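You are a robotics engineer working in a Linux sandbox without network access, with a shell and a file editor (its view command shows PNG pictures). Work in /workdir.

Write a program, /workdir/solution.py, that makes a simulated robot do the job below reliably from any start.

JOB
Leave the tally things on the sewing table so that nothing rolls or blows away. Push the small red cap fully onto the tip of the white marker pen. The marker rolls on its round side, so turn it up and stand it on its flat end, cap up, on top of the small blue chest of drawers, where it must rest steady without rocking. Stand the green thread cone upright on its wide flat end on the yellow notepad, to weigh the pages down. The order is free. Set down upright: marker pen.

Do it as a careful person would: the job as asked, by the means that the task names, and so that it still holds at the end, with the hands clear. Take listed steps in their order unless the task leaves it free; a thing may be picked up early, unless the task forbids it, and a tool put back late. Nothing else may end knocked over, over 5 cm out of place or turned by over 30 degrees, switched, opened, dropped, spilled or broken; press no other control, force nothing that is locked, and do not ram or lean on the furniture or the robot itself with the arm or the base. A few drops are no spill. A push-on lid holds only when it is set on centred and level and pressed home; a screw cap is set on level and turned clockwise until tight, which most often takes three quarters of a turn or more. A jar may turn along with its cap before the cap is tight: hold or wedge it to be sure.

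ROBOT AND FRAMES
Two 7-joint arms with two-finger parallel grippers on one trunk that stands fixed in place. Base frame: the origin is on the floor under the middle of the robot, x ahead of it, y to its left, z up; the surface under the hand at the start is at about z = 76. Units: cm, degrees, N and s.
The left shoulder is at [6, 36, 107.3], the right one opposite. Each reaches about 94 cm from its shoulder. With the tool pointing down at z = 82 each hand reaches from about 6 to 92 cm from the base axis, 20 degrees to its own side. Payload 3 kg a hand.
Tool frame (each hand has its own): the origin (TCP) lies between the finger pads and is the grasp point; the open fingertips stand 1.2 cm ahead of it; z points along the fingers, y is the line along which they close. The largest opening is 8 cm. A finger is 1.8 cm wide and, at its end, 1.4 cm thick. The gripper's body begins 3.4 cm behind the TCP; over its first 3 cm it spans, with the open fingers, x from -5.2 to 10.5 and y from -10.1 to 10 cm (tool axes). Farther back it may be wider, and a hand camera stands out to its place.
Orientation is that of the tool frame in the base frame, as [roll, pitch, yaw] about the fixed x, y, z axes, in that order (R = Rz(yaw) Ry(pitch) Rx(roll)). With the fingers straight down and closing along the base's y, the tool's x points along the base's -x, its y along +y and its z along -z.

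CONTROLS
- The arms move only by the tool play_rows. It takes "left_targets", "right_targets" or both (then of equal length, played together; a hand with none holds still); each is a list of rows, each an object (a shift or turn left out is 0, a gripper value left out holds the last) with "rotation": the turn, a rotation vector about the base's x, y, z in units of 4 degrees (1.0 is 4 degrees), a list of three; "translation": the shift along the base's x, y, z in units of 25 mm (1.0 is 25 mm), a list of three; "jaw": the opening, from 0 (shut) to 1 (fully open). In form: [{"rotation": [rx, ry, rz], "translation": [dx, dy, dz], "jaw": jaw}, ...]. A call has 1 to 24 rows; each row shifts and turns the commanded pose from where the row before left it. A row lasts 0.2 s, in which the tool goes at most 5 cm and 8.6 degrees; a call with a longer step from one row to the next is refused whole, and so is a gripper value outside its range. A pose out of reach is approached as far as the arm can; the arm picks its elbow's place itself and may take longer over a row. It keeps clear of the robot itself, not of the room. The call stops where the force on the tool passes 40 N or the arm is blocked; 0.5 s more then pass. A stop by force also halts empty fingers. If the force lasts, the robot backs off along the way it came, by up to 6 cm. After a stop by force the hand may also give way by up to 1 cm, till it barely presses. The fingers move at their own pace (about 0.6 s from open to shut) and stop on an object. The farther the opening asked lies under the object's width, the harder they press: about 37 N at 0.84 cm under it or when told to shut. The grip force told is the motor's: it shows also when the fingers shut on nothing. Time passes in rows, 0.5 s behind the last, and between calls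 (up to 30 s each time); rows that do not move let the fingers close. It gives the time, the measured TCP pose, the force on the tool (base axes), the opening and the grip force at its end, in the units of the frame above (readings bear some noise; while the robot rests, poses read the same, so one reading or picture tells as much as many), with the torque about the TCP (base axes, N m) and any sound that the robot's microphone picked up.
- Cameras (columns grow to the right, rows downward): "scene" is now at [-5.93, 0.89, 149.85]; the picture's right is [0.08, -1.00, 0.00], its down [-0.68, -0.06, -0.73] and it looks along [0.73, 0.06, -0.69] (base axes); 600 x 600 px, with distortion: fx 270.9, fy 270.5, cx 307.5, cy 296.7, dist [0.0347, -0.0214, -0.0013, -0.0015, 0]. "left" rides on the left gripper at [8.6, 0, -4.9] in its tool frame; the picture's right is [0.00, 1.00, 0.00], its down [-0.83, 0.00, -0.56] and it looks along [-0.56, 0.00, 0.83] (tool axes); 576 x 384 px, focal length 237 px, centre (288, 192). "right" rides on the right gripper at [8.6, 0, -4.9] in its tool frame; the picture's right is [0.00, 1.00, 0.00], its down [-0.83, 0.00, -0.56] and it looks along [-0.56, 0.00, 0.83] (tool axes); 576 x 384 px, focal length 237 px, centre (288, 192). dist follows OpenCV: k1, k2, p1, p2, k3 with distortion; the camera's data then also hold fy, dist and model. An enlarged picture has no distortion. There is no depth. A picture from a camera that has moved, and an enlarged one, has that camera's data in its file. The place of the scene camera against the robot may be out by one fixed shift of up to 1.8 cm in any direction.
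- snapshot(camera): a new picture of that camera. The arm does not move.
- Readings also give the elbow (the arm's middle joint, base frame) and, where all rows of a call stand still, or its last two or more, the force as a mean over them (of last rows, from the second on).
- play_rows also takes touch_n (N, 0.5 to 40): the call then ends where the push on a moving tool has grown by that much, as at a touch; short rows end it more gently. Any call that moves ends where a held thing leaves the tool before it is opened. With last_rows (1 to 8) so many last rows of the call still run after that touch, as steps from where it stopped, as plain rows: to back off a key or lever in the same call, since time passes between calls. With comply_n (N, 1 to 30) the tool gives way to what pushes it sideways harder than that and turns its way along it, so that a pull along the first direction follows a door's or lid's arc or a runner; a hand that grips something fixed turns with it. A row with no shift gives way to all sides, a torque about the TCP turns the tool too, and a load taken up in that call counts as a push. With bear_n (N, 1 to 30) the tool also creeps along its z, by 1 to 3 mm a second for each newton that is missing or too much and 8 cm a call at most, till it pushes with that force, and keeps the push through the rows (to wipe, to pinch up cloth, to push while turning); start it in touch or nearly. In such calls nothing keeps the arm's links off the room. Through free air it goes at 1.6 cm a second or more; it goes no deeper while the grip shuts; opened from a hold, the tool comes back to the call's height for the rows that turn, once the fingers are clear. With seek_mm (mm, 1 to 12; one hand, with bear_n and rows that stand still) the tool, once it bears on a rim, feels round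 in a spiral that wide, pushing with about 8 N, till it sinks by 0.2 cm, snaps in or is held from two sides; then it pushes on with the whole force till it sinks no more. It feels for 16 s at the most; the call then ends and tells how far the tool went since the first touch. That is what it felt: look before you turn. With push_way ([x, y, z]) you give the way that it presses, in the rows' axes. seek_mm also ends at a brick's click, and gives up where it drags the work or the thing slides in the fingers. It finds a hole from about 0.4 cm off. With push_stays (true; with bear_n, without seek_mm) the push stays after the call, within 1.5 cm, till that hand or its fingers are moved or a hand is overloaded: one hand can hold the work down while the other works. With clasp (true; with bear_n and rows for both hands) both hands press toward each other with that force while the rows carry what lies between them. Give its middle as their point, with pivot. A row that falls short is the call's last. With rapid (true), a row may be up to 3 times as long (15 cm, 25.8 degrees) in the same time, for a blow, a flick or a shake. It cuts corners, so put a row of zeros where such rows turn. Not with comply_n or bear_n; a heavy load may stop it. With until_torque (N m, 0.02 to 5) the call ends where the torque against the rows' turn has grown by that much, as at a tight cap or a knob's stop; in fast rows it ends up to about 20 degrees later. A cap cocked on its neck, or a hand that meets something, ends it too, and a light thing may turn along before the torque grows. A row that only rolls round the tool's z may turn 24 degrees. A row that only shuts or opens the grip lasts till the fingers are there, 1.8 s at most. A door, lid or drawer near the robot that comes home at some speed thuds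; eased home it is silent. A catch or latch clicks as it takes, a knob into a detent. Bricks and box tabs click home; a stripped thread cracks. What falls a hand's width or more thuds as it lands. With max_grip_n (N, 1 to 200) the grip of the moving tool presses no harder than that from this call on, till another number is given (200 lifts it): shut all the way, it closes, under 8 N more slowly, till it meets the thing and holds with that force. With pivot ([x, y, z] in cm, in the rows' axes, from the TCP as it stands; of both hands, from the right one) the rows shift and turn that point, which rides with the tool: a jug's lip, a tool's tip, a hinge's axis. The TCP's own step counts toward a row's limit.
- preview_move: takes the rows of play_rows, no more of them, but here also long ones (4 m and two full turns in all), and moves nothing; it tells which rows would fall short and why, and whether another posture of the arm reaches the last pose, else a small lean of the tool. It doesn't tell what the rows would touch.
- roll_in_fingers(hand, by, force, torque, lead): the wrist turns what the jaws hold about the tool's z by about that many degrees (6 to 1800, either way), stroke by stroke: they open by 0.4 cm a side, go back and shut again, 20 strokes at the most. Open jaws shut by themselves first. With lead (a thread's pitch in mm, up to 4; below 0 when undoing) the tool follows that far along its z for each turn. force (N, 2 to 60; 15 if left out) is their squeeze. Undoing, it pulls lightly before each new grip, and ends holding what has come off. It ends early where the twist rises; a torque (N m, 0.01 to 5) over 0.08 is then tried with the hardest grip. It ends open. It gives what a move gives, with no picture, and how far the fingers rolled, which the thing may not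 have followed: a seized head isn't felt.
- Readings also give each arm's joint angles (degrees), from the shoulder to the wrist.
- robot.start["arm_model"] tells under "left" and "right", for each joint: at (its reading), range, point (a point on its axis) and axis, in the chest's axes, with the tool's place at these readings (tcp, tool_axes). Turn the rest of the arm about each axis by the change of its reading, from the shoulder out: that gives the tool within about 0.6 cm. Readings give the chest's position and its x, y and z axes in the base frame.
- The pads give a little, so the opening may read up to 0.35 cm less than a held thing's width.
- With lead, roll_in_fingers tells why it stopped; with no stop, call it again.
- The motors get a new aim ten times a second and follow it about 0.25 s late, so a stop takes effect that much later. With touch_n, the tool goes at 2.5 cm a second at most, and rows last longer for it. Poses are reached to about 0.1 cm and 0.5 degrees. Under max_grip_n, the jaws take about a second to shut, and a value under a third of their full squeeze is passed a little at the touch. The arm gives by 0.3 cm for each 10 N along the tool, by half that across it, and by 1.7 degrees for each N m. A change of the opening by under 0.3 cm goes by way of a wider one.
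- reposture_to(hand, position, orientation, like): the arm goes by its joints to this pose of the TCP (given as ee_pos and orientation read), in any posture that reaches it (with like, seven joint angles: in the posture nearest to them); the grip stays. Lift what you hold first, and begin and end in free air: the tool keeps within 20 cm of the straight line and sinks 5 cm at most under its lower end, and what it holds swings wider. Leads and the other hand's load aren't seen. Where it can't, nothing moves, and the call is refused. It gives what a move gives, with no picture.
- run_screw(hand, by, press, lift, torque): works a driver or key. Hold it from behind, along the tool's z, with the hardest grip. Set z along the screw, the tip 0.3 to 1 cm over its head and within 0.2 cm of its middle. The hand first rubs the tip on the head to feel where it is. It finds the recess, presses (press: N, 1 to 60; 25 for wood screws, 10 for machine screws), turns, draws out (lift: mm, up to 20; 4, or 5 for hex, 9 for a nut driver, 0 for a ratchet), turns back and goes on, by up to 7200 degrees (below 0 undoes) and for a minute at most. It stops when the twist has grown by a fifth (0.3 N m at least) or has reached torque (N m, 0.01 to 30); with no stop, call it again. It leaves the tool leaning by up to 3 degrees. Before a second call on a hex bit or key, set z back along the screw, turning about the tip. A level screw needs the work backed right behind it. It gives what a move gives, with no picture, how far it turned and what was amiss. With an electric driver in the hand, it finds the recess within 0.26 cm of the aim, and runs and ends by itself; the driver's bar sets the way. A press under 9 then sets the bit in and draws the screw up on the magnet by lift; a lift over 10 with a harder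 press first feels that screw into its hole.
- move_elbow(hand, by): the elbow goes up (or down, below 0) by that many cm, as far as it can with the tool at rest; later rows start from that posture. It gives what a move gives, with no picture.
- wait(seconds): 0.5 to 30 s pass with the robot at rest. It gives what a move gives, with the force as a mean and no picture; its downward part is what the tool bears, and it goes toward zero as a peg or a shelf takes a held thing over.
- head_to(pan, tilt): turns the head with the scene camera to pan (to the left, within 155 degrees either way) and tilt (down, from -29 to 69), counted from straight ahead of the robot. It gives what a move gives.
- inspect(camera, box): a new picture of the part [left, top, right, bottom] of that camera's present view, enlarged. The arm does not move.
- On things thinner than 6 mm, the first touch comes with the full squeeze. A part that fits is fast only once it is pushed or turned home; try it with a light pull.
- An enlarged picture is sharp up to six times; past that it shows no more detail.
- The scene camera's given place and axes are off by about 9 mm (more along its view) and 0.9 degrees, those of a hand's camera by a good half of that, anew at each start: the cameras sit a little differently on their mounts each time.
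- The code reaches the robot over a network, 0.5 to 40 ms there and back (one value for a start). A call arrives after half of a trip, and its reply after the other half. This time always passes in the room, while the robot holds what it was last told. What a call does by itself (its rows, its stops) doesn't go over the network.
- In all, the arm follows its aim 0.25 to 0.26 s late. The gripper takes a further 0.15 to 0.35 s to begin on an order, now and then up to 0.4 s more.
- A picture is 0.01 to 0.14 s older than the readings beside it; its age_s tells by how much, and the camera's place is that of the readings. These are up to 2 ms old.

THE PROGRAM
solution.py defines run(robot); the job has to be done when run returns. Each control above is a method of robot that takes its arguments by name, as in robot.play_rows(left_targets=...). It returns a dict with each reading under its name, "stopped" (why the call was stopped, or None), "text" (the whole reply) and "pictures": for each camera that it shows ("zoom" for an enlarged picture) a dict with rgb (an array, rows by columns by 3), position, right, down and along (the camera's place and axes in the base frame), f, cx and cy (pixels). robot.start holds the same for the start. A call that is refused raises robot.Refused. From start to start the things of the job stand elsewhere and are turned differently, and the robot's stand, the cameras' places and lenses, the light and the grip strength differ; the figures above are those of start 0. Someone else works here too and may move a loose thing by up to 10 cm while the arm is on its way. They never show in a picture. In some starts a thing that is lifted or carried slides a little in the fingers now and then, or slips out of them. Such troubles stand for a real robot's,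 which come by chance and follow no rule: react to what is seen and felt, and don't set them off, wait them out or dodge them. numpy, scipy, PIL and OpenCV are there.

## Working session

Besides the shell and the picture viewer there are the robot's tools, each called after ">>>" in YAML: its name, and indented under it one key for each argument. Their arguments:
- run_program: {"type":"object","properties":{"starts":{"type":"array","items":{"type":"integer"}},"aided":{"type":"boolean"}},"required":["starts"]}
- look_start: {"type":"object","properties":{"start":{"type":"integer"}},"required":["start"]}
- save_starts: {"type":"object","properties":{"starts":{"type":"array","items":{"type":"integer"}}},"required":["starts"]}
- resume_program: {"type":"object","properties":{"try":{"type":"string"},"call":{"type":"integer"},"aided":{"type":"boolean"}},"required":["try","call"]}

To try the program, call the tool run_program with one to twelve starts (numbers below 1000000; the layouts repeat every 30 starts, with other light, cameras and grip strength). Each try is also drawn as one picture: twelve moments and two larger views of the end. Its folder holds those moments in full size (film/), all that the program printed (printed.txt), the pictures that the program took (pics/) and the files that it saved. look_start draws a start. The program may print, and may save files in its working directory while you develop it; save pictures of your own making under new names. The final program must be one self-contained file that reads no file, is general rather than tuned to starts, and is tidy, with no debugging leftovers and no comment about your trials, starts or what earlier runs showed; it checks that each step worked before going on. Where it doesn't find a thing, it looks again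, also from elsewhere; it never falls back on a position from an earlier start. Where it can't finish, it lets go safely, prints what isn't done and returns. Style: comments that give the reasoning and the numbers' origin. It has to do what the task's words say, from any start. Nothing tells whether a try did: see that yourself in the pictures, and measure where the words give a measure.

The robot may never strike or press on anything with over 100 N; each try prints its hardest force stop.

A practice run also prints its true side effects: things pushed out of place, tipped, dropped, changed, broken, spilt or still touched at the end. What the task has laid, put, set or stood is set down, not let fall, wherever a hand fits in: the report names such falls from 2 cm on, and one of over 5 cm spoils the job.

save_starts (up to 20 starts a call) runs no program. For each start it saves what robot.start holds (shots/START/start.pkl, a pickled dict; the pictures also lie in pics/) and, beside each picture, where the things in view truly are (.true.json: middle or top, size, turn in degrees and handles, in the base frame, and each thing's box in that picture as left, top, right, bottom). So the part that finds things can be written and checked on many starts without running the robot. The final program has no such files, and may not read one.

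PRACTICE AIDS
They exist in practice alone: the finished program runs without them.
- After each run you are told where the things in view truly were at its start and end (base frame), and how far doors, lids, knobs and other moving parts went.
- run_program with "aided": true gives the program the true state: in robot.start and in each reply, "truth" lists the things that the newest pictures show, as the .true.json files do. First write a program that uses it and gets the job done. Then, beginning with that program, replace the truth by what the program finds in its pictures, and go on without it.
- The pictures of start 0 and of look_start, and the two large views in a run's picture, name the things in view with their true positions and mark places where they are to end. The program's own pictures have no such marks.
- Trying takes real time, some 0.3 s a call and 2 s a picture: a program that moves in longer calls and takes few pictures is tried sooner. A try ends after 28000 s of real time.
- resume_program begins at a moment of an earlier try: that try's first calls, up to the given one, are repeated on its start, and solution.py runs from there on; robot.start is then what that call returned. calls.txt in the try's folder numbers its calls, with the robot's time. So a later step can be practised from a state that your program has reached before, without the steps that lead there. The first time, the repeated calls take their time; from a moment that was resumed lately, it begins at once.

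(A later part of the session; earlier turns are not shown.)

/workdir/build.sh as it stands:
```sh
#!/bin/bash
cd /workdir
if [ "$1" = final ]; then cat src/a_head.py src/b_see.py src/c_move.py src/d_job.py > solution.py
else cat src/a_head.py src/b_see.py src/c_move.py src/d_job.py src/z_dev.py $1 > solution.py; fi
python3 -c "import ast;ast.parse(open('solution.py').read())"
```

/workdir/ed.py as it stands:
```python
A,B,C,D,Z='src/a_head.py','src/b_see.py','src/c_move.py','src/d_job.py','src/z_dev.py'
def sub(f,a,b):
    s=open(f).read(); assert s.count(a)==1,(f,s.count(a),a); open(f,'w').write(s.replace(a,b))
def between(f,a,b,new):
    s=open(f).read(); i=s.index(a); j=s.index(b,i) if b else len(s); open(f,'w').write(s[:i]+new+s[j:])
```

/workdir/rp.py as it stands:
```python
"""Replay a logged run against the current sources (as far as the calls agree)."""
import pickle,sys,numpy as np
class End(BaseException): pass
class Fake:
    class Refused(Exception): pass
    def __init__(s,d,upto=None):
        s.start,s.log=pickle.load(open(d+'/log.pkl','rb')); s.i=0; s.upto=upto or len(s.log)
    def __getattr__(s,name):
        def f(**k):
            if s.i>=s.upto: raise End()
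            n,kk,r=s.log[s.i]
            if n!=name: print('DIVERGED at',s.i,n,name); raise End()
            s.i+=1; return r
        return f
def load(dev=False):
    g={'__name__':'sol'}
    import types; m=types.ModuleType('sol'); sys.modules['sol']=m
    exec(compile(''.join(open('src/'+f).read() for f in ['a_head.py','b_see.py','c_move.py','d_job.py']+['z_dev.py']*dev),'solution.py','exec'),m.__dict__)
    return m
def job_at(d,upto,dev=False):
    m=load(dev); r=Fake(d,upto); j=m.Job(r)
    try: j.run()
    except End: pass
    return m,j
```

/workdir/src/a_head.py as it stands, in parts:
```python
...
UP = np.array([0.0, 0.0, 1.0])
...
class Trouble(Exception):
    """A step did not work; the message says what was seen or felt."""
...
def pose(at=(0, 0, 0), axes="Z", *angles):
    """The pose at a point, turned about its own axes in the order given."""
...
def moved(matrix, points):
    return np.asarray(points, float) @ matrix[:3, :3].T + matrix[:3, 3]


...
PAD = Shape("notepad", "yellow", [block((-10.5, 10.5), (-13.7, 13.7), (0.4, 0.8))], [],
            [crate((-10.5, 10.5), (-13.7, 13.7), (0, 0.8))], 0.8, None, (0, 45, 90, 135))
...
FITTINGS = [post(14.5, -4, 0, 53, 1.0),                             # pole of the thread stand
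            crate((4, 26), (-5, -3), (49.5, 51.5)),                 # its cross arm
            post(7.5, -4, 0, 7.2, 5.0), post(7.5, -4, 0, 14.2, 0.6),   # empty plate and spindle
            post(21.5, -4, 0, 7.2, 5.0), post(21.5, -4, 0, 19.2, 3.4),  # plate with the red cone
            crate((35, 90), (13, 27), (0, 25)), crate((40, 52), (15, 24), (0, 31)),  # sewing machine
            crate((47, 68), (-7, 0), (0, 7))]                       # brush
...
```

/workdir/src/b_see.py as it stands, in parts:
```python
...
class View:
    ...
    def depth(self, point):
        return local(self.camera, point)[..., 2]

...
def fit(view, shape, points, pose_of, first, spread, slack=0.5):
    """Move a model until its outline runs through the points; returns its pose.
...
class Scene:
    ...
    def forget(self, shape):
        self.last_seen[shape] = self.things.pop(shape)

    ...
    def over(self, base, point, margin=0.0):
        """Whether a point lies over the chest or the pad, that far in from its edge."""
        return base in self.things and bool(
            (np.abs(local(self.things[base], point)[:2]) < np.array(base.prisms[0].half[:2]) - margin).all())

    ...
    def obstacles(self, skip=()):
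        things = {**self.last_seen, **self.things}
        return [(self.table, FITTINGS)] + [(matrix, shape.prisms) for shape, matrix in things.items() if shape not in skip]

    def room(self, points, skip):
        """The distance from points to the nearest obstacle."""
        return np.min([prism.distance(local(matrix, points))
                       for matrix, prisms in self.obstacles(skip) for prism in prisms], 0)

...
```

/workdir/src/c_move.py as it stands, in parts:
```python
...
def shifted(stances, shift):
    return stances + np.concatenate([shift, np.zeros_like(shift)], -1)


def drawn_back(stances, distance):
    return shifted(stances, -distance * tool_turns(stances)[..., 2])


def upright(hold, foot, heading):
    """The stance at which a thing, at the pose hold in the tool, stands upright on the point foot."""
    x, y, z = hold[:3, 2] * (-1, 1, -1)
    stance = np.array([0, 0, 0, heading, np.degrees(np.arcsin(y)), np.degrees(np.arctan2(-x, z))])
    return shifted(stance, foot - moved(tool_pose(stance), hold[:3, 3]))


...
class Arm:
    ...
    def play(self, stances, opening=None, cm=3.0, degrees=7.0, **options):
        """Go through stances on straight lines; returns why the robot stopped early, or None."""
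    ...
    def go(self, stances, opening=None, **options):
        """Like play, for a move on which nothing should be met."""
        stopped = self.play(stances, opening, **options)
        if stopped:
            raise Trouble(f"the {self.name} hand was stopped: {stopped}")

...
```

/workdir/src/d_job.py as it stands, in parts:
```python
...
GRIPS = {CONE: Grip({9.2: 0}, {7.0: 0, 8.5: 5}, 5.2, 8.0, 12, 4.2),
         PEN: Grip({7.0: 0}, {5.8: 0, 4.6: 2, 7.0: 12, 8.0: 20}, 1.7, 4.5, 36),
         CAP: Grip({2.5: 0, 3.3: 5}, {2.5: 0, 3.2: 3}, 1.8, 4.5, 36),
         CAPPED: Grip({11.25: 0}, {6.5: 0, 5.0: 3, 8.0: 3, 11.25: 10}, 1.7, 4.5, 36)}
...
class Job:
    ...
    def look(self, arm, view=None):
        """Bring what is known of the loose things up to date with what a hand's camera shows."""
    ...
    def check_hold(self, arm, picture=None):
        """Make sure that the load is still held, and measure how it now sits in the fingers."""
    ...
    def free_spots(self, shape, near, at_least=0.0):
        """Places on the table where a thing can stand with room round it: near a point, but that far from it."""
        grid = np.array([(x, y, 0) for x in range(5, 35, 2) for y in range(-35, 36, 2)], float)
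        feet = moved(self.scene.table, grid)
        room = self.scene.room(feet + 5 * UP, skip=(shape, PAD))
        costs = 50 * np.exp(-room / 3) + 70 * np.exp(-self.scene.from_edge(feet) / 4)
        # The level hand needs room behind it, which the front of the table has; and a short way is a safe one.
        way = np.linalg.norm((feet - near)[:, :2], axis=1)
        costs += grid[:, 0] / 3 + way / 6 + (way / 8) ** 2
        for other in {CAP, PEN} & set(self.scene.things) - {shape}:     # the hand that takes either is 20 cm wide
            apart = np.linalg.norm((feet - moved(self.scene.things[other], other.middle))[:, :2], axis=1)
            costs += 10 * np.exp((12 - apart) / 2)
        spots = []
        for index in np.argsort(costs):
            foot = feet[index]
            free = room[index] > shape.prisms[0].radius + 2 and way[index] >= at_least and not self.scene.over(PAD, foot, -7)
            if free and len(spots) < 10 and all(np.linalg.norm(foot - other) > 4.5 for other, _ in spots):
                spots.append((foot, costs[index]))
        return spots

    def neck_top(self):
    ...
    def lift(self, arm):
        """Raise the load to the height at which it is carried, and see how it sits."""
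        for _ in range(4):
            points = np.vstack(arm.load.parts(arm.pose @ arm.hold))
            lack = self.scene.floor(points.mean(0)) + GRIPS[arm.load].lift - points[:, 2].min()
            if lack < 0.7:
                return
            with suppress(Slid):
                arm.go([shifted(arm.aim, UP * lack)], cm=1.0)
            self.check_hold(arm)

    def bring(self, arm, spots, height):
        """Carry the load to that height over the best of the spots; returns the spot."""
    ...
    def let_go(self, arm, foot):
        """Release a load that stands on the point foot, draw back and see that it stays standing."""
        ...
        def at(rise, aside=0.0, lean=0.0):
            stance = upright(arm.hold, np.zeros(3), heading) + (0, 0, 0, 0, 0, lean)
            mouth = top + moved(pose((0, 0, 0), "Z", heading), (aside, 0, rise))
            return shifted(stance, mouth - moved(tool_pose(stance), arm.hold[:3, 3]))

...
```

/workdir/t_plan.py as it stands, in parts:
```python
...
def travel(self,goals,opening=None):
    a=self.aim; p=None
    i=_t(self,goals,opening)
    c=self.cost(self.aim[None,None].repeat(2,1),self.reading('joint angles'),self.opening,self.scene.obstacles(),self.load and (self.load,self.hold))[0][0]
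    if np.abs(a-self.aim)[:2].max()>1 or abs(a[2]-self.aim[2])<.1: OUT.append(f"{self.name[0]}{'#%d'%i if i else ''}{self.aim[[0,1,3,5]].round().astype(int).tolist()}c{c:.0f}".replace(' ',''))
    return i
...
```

```bash
cd /workdir; cat > /tmp/e19.py <<'E'
from ed import *
between(D,'''        shape = arm.load
        for _ in range(4):
            foot = self.bring''','''    def let_go(''','''        shape = arm.load
        for _ in range(5):
            foot = self.bring(arm, spots(), GRIPS[shape].lift)
            self.check_hold(arm)
            self.look(arm)
            if min(np.linalg.norm(foot - other) for other, _ in spots()) > 1.5:     # the place has been moved
                continue
            try:
                arm.go([upright(arm.hold, foot + UP * 2.0, arm.aim[3])], cm=0.7, degrees=3)
                if not arm.play([upright(arm.hold, foot - UP * 1.2, arm.aim[3])], cm=0.15, touch_n=2):
                    raise Trouble(f"the {shape.name} met no surface where it was to stand")
                return self.let_go(arm, foot)
            except Slid:
                self.check_hold(arm)
                self.lift(arm)
        raise Trouble(f"the {shape.name} did not come to stand on its place")

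''')
E
PYTHONPATH=.:$PYTHONPATH python3 /tmp/e19.py; ./build.sh; for f in runs/01[6-9]_* runs/02[0-5]_*; do [ -f $f/dev.txt ] && awk -v f=${f#runs/} '/SLIP/{s=$0; p=1; next} p&&/^ *#[0-9]+ (travel|slip_on|press_home|set_down|take|check_hold)|Setback/{gsub(/ +/," ",s); print f, substr(s,1,90), "->", $2,$3; p=0}' $f/dev.txt; done | grep -v 'press_home' | cut -c1-150 | head -40
```

```text
017_start3  #43 SLIP marker pen by [1.85 0.03 6.59] z [62.0, 36.2, 76.9] tilt 90 open 0.0 F 14.6 t=61 -> Setback: the
017_start5  #74 SLIP cap by [-1.4 0.05 0.75] z [57.9, 14.9, 88.0] tilt 1 open 1.65 F 24.4 t=100.4 -> travel 0.1s
017_start5  #87 SLIP cap by [ 0.9 -0.13 0.9 ] z [68.3, 24.0, 76.9] tilt 90 open 7.95 F 0.1 t=113.7 -> travel 0.1s
017_start5  #94 SLIP cap by [-0.62 0.59 -3.61] z [68.3, 24.0, 76.9] tilt 90 open 7.95 F 0.1 t=119.1 -> travel 0.1s
017_start5  #100 SLIP cap by [ 3.02 -0.21 3.25] z [68.3, 24.0, 76.9] tilt 90 open 7.95 F 0.0 t=124.8 -> travel 0.1s
017_start5  #107 SLIP cap by [-0.42 0.56 -3.59] z [68.3, 24.0, 76.9] tilt 90 open 7.95 F 0.1 t=130.2 -> travel 0.1s
017_start5  #113 SLIP cap by [3.21 0.14 3.4 ] z [68.3, 24.0, 76.9] tilt 90 open 7.95 F 0.1 t=136.2 -> travel 0.1s
017_start5  #120 SLIP cap by [-0.66 0.8 -3.41] z [68.3, 24.0, 76.9] tilt 90 open 7.95 F 0.0 t=141.4 -> travel 0.1s
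017_start5  #127 SLIP cap by [ 2.16 -1.94 -1.96] z [68.3, 24.0, 76.9] tilt 90 open 7.95 F 0.0 t=147.9 -> travel 0.0s
017_start5  #131 SLIP cap by [ 0.66 -0.11 -0.42] z [68.3, 24.0, 76.9] tilt 90 open 7.95 F 0.0 t=153.0 -> travel 0.1s
018_start11  #102 SLIP marker pen by [ 2.05 -0. 6.17] z [61.4, 35.9, 76.9] tilt 90 open 0.01 F 25.1 t= -> Setback: the
018_start5  #48 SLIP marker pen by [0.01 0.07 0.33] z [61.8, 25.6, 83.3] tilt 90 open 1.67 F 24.0 t=6 -> travel 0.1s
018_start5  #76 SLIP cap by [-6.61 0.04 6.76] z [58.0, 14.8, 80.2] tilt 1 open 0.91 F 0.1 t=108.5 -> Setback: the
018_start5  #77 SLIP cap by [-1.18 0. 0.96] z [58.0, 14.8, 78.3] tilt 0 open 0.0 F 18.9 t=109.6 -> travel 0.0s
019_start18  #19 SLIP green cone by [ -6.18 -11.66 5.97] z [58.8, -26.1, 78.6] tilt 95 open 0.01 F 29. -> Setback: the
019_start18  #42 SLIP green cone by [-2.16 -2.6 9.7 ] z [62.6, -25.3, 78.6] tilt 95 open 0.0 F 27.9 t= -> Setback: the
019_start20  #14 SLIP green cone by [-4.03 -0.19 3.28] z [56.9, -12.5, 82.0] tilt 0 open 0.02 F 24.7 t -> Setback: the
019_start20  #95 SLIP cap by [ 2.65 -0.98 14.5 ] z [61.0, 27.1, 77.9] tilt 61 open 0.0 F 27.9 t=168.5 -> Setback: the
019_start20  #96 SLIP cap by [ 0.29 -0.01 1.06] z [61.0, 27.2, 76.8] tilt 90 open 0.0 F 28.5 t=169.3 -> travel 0.3s
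019_start20  #117 SLIP cap by [-4.1 3.9 14.5] z [57.3, 25.4, 77.4] tilt 86 open 0.01 F 28.0 t=209.2 -> Setback: the
019_start20  #118 SLIP cap by [-2.25 -1.97 0.42] z [56.1, 28.1, 76.8] tilt 90 open 0.01 F 28.2 t=210.2 -> travel 0.4s
019_start21  #29 SLIP green cone by [-4.01 -0.87 3.42] z [60.5, -34.7, 82.0] tilt 0 open 0.0 F 18.9 t= -> Setback: the
019_start21  #75 SLIP marker pen by [ 1.68 -0.16 6.61] z [62.2, 31.2, 76.9] tilt 90 open 0.0 F 25.7 t= -> Setback: the
021_start29  #24 SLIP green cone by [-0.54 -0.76 -0.75] z [88.9, -33.0, 82.8] tilt 0 open 0.02 F 29.8  -> Setback: the
021_start5  #72 SLIP marker pen by [-1.98 -0.02 0.18] z [68.5, 25.9, 82.2] tilt 0 open 1.66 F 24.0 t= -> set_down 1.6s
022_start0  #162 SLIP capped marker by [-0.06 -0. 7.88] z [64.4, 23.5, 82.1] tilt 0 open 2.41 F 0.1 t -> Setback: the
022_start1  #99 SLIP capped marker by [ 0.92 0.11 -0.25] z [74.1, 18.6, 94.4] tilt 10 open 1.64 F 21. -> travel 0.2s
022_start2  #77 SLIP cap by [0.25 0.01 1.38] z [71.0, 13.5, 88.2] tilt 1 open 1.64 F 35.5 t=140.4 -> travel 0.2s
022_start2  #135 SLIP capped marker by [ 1.13 -1.75 4.16] z [72.3, 17.6, 76.9] tilt 90 open 0.0 F 25. -> Setback: the
022_start2  #156 SLIP capped marker by [0.73 5.18 6.8 ] z [73.1, 23.1, 76.9] tilt 90 open 0.0 F 27.8  -> Setback: the
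022_start4  #97 SLIP capped marker by [-7.19 -0.03 12.59] z [68.1, 25.1, 82.1] tilt 0 open 2.47 F 0.0 -> Setback: the
025_start113  #53 SLIP marker pen by [-1.81 0.08 0.52] z [71.9, 26.3, 82.1] tilt 1 open 1.63 F 44.3 t=9 -> set_down 1.9s
025_start115  #72 SLIP cap by [-7.84 0.05 8.23] z [63.1, 26.5, 78.3] tilt 0 open 0.0 F 31.8 t=140.4 -> Setback: the
025_start32  #78 SLIP cap by [ 3.42 -2.17 13.97] z [68.8, 13.9, 76.9] tilt 90 open 0.0 F 25.2 t=150.1 -> Setback: the
025_start38  #19 SLIP green cone by [-2.34 -0.43 2.93] z [76.7, -20.6, 83.4] tilt 19 open 1.28 F 35.5  -> Setback: the
025_start38  #21 SLIP green cone by [-0.34 0.33 0.61] z [77.4, -20.4, 83.4] tilt 24 open 0.0 F 25.6 t= -> travel 0.3s
```

```bash
cd /workdir; awk 'length>120{print FILENAME":"FNR": "$0}' src/[a-d]_*.py
```

```text
src/b_see.py:219:         along = np.c_[cv2.Sobel(grey, cv2.CV_32F, 0, 1)[rows, columns], -cv2.Sobel(grey, cv2.CV_32F, 1, 0)[rows, columns]]
src/b_see.py:232:         votes = np.convolve(np.histogram(offsets[chosen], edges, weights=weights[chosen])[0], [1, 2, 2, 2, 1], "same") / 2
src/b_see.py:291:         return [(self.table, FITTINGS)] + [(matrix, shape.prisms) for shape, matrix in things.items() if shape not in skip]
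src/b_see.py:355:         guesses += [(True, heading, spin, 0.5, 0.01) for heading in range(0, 360, 60) for spin in shape.spins if shape.lying]
src/b_see.py:373:                 matrix = fit(view, shape, points, pose_of, (*at[:2], heading, spin), (5, 5, 40 if lying else 1e-3, 40), slack)
src/d_job.py:115:             elif 0.55 < lacking < np.inf and view.depth(things[shape][:3, 3]) < 40:     # farther off, a pole may hide it
src/d_job.py:126:         # The glossy table mirrors things and so widens their outlines; a match just where it was expected may be poorer.
src/d_job.py:139:         stances = np.array([(0, 0, 0, facing + turn, 0, tilt) for tilt in (15, 0, 30, -15) for turn in (0, -25, 25, -50, 50)], float)
src/d_job.py:311:             free = room[index] > shape.prisms[0].radius + 2 and way[index] >= at_least and not self.scene.over(PAD, foot, -7)
src/d_job.py:340:             near = (np.linalg.norm((stations - arm.aim)[:, :3], axis=1) < 3) & (np.abs(stations - arm.aim)[:, 3:].max(1) < 8)
src/d_job.py:372:                 if arm.play([drawn_back(grip, short)], cm=step, touch_n=4) and np.linalg.norm((arm.aim - grip)[:3]) > 0.4:
src/d_job.py:468:                 arm.travel([shifted(arm.aim, moved(pose((0, 0, 0), "Z", arm.aim[3]), (max(0.6 - hidden_from, 0), 0, 0)))])
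```

```bash
cd /workdir; cat > /tmp/e20.py <<'E'
from ed import *
sub(B,'''        along = np.c_[cv2.Sobel(grey, cv2.CV_32F, 0, 1)[rows, columns], -cv2.Sobel(grey, cv2.CV_32F, 1, 0)[rows, columns]]
''','''        along = np.dstack([cv2.Sobel(grey, cv2.CV_32F, 0, 1), -cv2.Sobel(grey, cv2.CV_32F, 1, 0)])[rows, columns]
''')
sub(B,'''        votes = np.convolve(np.histogram(offsets[chosen], edges, weights=weights[chosen])[0], [1, 2, 2, 2, 1], "same") / 2
''','''        counts = np.histogram(offsets[chosen], edges, weights=weights[chosen])[0]
        votes = np.convolve(counts, [0.5, 1, 1, 1, 0.5], "same")
''')
sub(B,'''        things = {**self.last_seen, **self.things}
        return [(self.table, FITTINGS)] + [(matrix, shape.prisms) for shape, matrix in things.items() if shape not in skip]
''','''        things = {**self.last_seen, **self.things}
        return [(self.table, FITTINGS)] + [(things[shape], shape.prisms) for shape in things if shape not in skip]
''')
sub(B,'''        guesses += [(True, heading, spin, 0.5, 0.01) for heading in range(0, 360, 60) for spin in shape.spins if shape.lying]
''','''        if shape.lying:
            guesses += [(True, heading, spin, 0.5, 0.01) for heading in range(0, 360, 60) for spin in shape.spins]
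''')
sub(B,'''                matrix = fit(view, shape, points, pose_of, (*at[:2], heading, spin), (5, 5, 40 if lying else 1e-3, 40), slack)
''','''                spread = (5, 5, 40 if lying else 1e-3, 40)
                matrix = fit(view, shape, points, pose_of, (*at[:2], heading, spin), spread, slack)
''')
sub(D,'''            elif 0.55 < lacking < np.inf and view.depth(things[shape][:3, 3]) < 40:     # farther off, a pole may hide it
                scene.forget(shape)
''','''            elif 0.55 < lacking < np.inf and view.depth(things[shape][:3, 3]) < 40:
                scene.forget(shape)     # it is gone; farther off, a pole could have hidden it
''')
sub(D,'''        # The glossy table mirrors things and so widens their outlines; a match just where it was expected may be poorer.
''','''        # The glossy table mirrors things and widens their outlines, so a match in the expected place may be poorer.
''')
sub(D,'''        stances = np.array([(0, 0, 0, facing + turn, 0, tilt) for tilt in (15, 0, 30, -15) for turn in (0, -25, 25, -50, 50)], float)
''','''        stances = np.array([(0, 0, 0, facing + turn, 0, tilt)
                            for tilt in (15, 0, 30, -15) for turn in (0, -25, 25, -50, 50)], float)
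''')
sub(D,'''        spots = []
        for index in np.argsort(costs):
            foot = feet[index]
            free = room[index] > shape.prisms[0].radius + 2 and way[index] >= at_least and not self.scene.over(PAD, foot, -7)
            if free and len(spots) < 10 and all(np.linalg.norm(foot - other) > 4.5 for other, _ in spots):
                spots.append((foot, costs[index]))
        return spots
''','''        free, spots = (room > shape.prisms[0].radius + 2) & (way >= at_least), []
        for index in np.argsort(costs):
            foot = feet[index]
            distinct = all(np.linalg.norm(foot - other) > 4.5 for other, _ in spots)
            if free[index] and distinct and len(spots) < 10 and not self.scene.over(PAD, foot, -7):
                spots.append((foot, costs[index]))
        return spots
''')
sub(D,'''            near = (np.linalg.norm((stations - arm.aim)[:, :3], axis=1) < 3) & (np.abs(stations - arm.aim)[:, 3:].max(1) < 8)
''','''            off = stations - arm.aim
            near = (np.linalg.norm(off[:, :3], axis=1) < 3) & (np.abs(off[:, 3:]).max(1) < 8)
''')
sub(D,'''                if arm.play([drawn_back(grip, short)], cm=step, touch_n=4) and np.linalg.norm((arm.aim - grip)[:3]) > 0.4:
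''','''                touched = arm.play([drawn_back(grip, short)], cm=step, touch_n=4)
                if touched and np.linalg.norm((arm.aim - grip)[:3]) > 0.4:
''')
sub(D,'''            with suppress(Slid):
                arm.travel([shifted(arm.aim, moved(pose((0, 0, 0), "Z", arm.aim[3]), (max(0.6 - hidden_from, 0), 0, 0)))])
''','''            beyond = moved(pose((0, 0, 0), "Z", arm.aim[3]), (max(0.6 - hidden_from, 0), 0, 0))
            with suppress(Slid):
                arm.travel([shifted(arm.aim, beyond)])
''')
E
PYTHONPATH=.:$PYTHONPATH python3 /tmp/e20.py; ./build.sh; awk 'length>120{print FILENAME":"FNR}' src/[a-d]_*.py; (export OMP_NUM_THREADS=1; python3 t_plan.py $(seq 0 2 29) > /tmp/p0.txt 2>&1 & python3 t_plan.py $(seq 1 2 29) > /tmp/p1.txt 2>&1; wait); cat /tmp/p0.txt /tmp/p1.txt | awk '{print $1,$(NF-1),$NF}' | tr '\n' ';'; grep -c 'Setback\|MISS\|TROUBLE' /tmp/p?.txt
```

```text
0 [] 16s;2 [] 17s;4 [] 16s;6 [] 16s;8 [] 18s;10 [] 20s;12 [] 18s;14 [] 21s;16 [] 18s;18 [] 19s;20 [] 20s;22 [] 16s;24 [] 21s;26 [] 19s;28 [] 17s;1 [] 18s;3 [] 16s;5 [] 10s;7 [] 16s;9 [] 17s;11 [] 17s;13 [] 18s;15 [] 18s;17 [] 23s;19 [] 19s;21 [] 19s;23 [] 17s;25 [] 16s;27 [] 20s;29 [] 18s;/tmp/p0.txt:0
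/tmp/p1.txt:0
```

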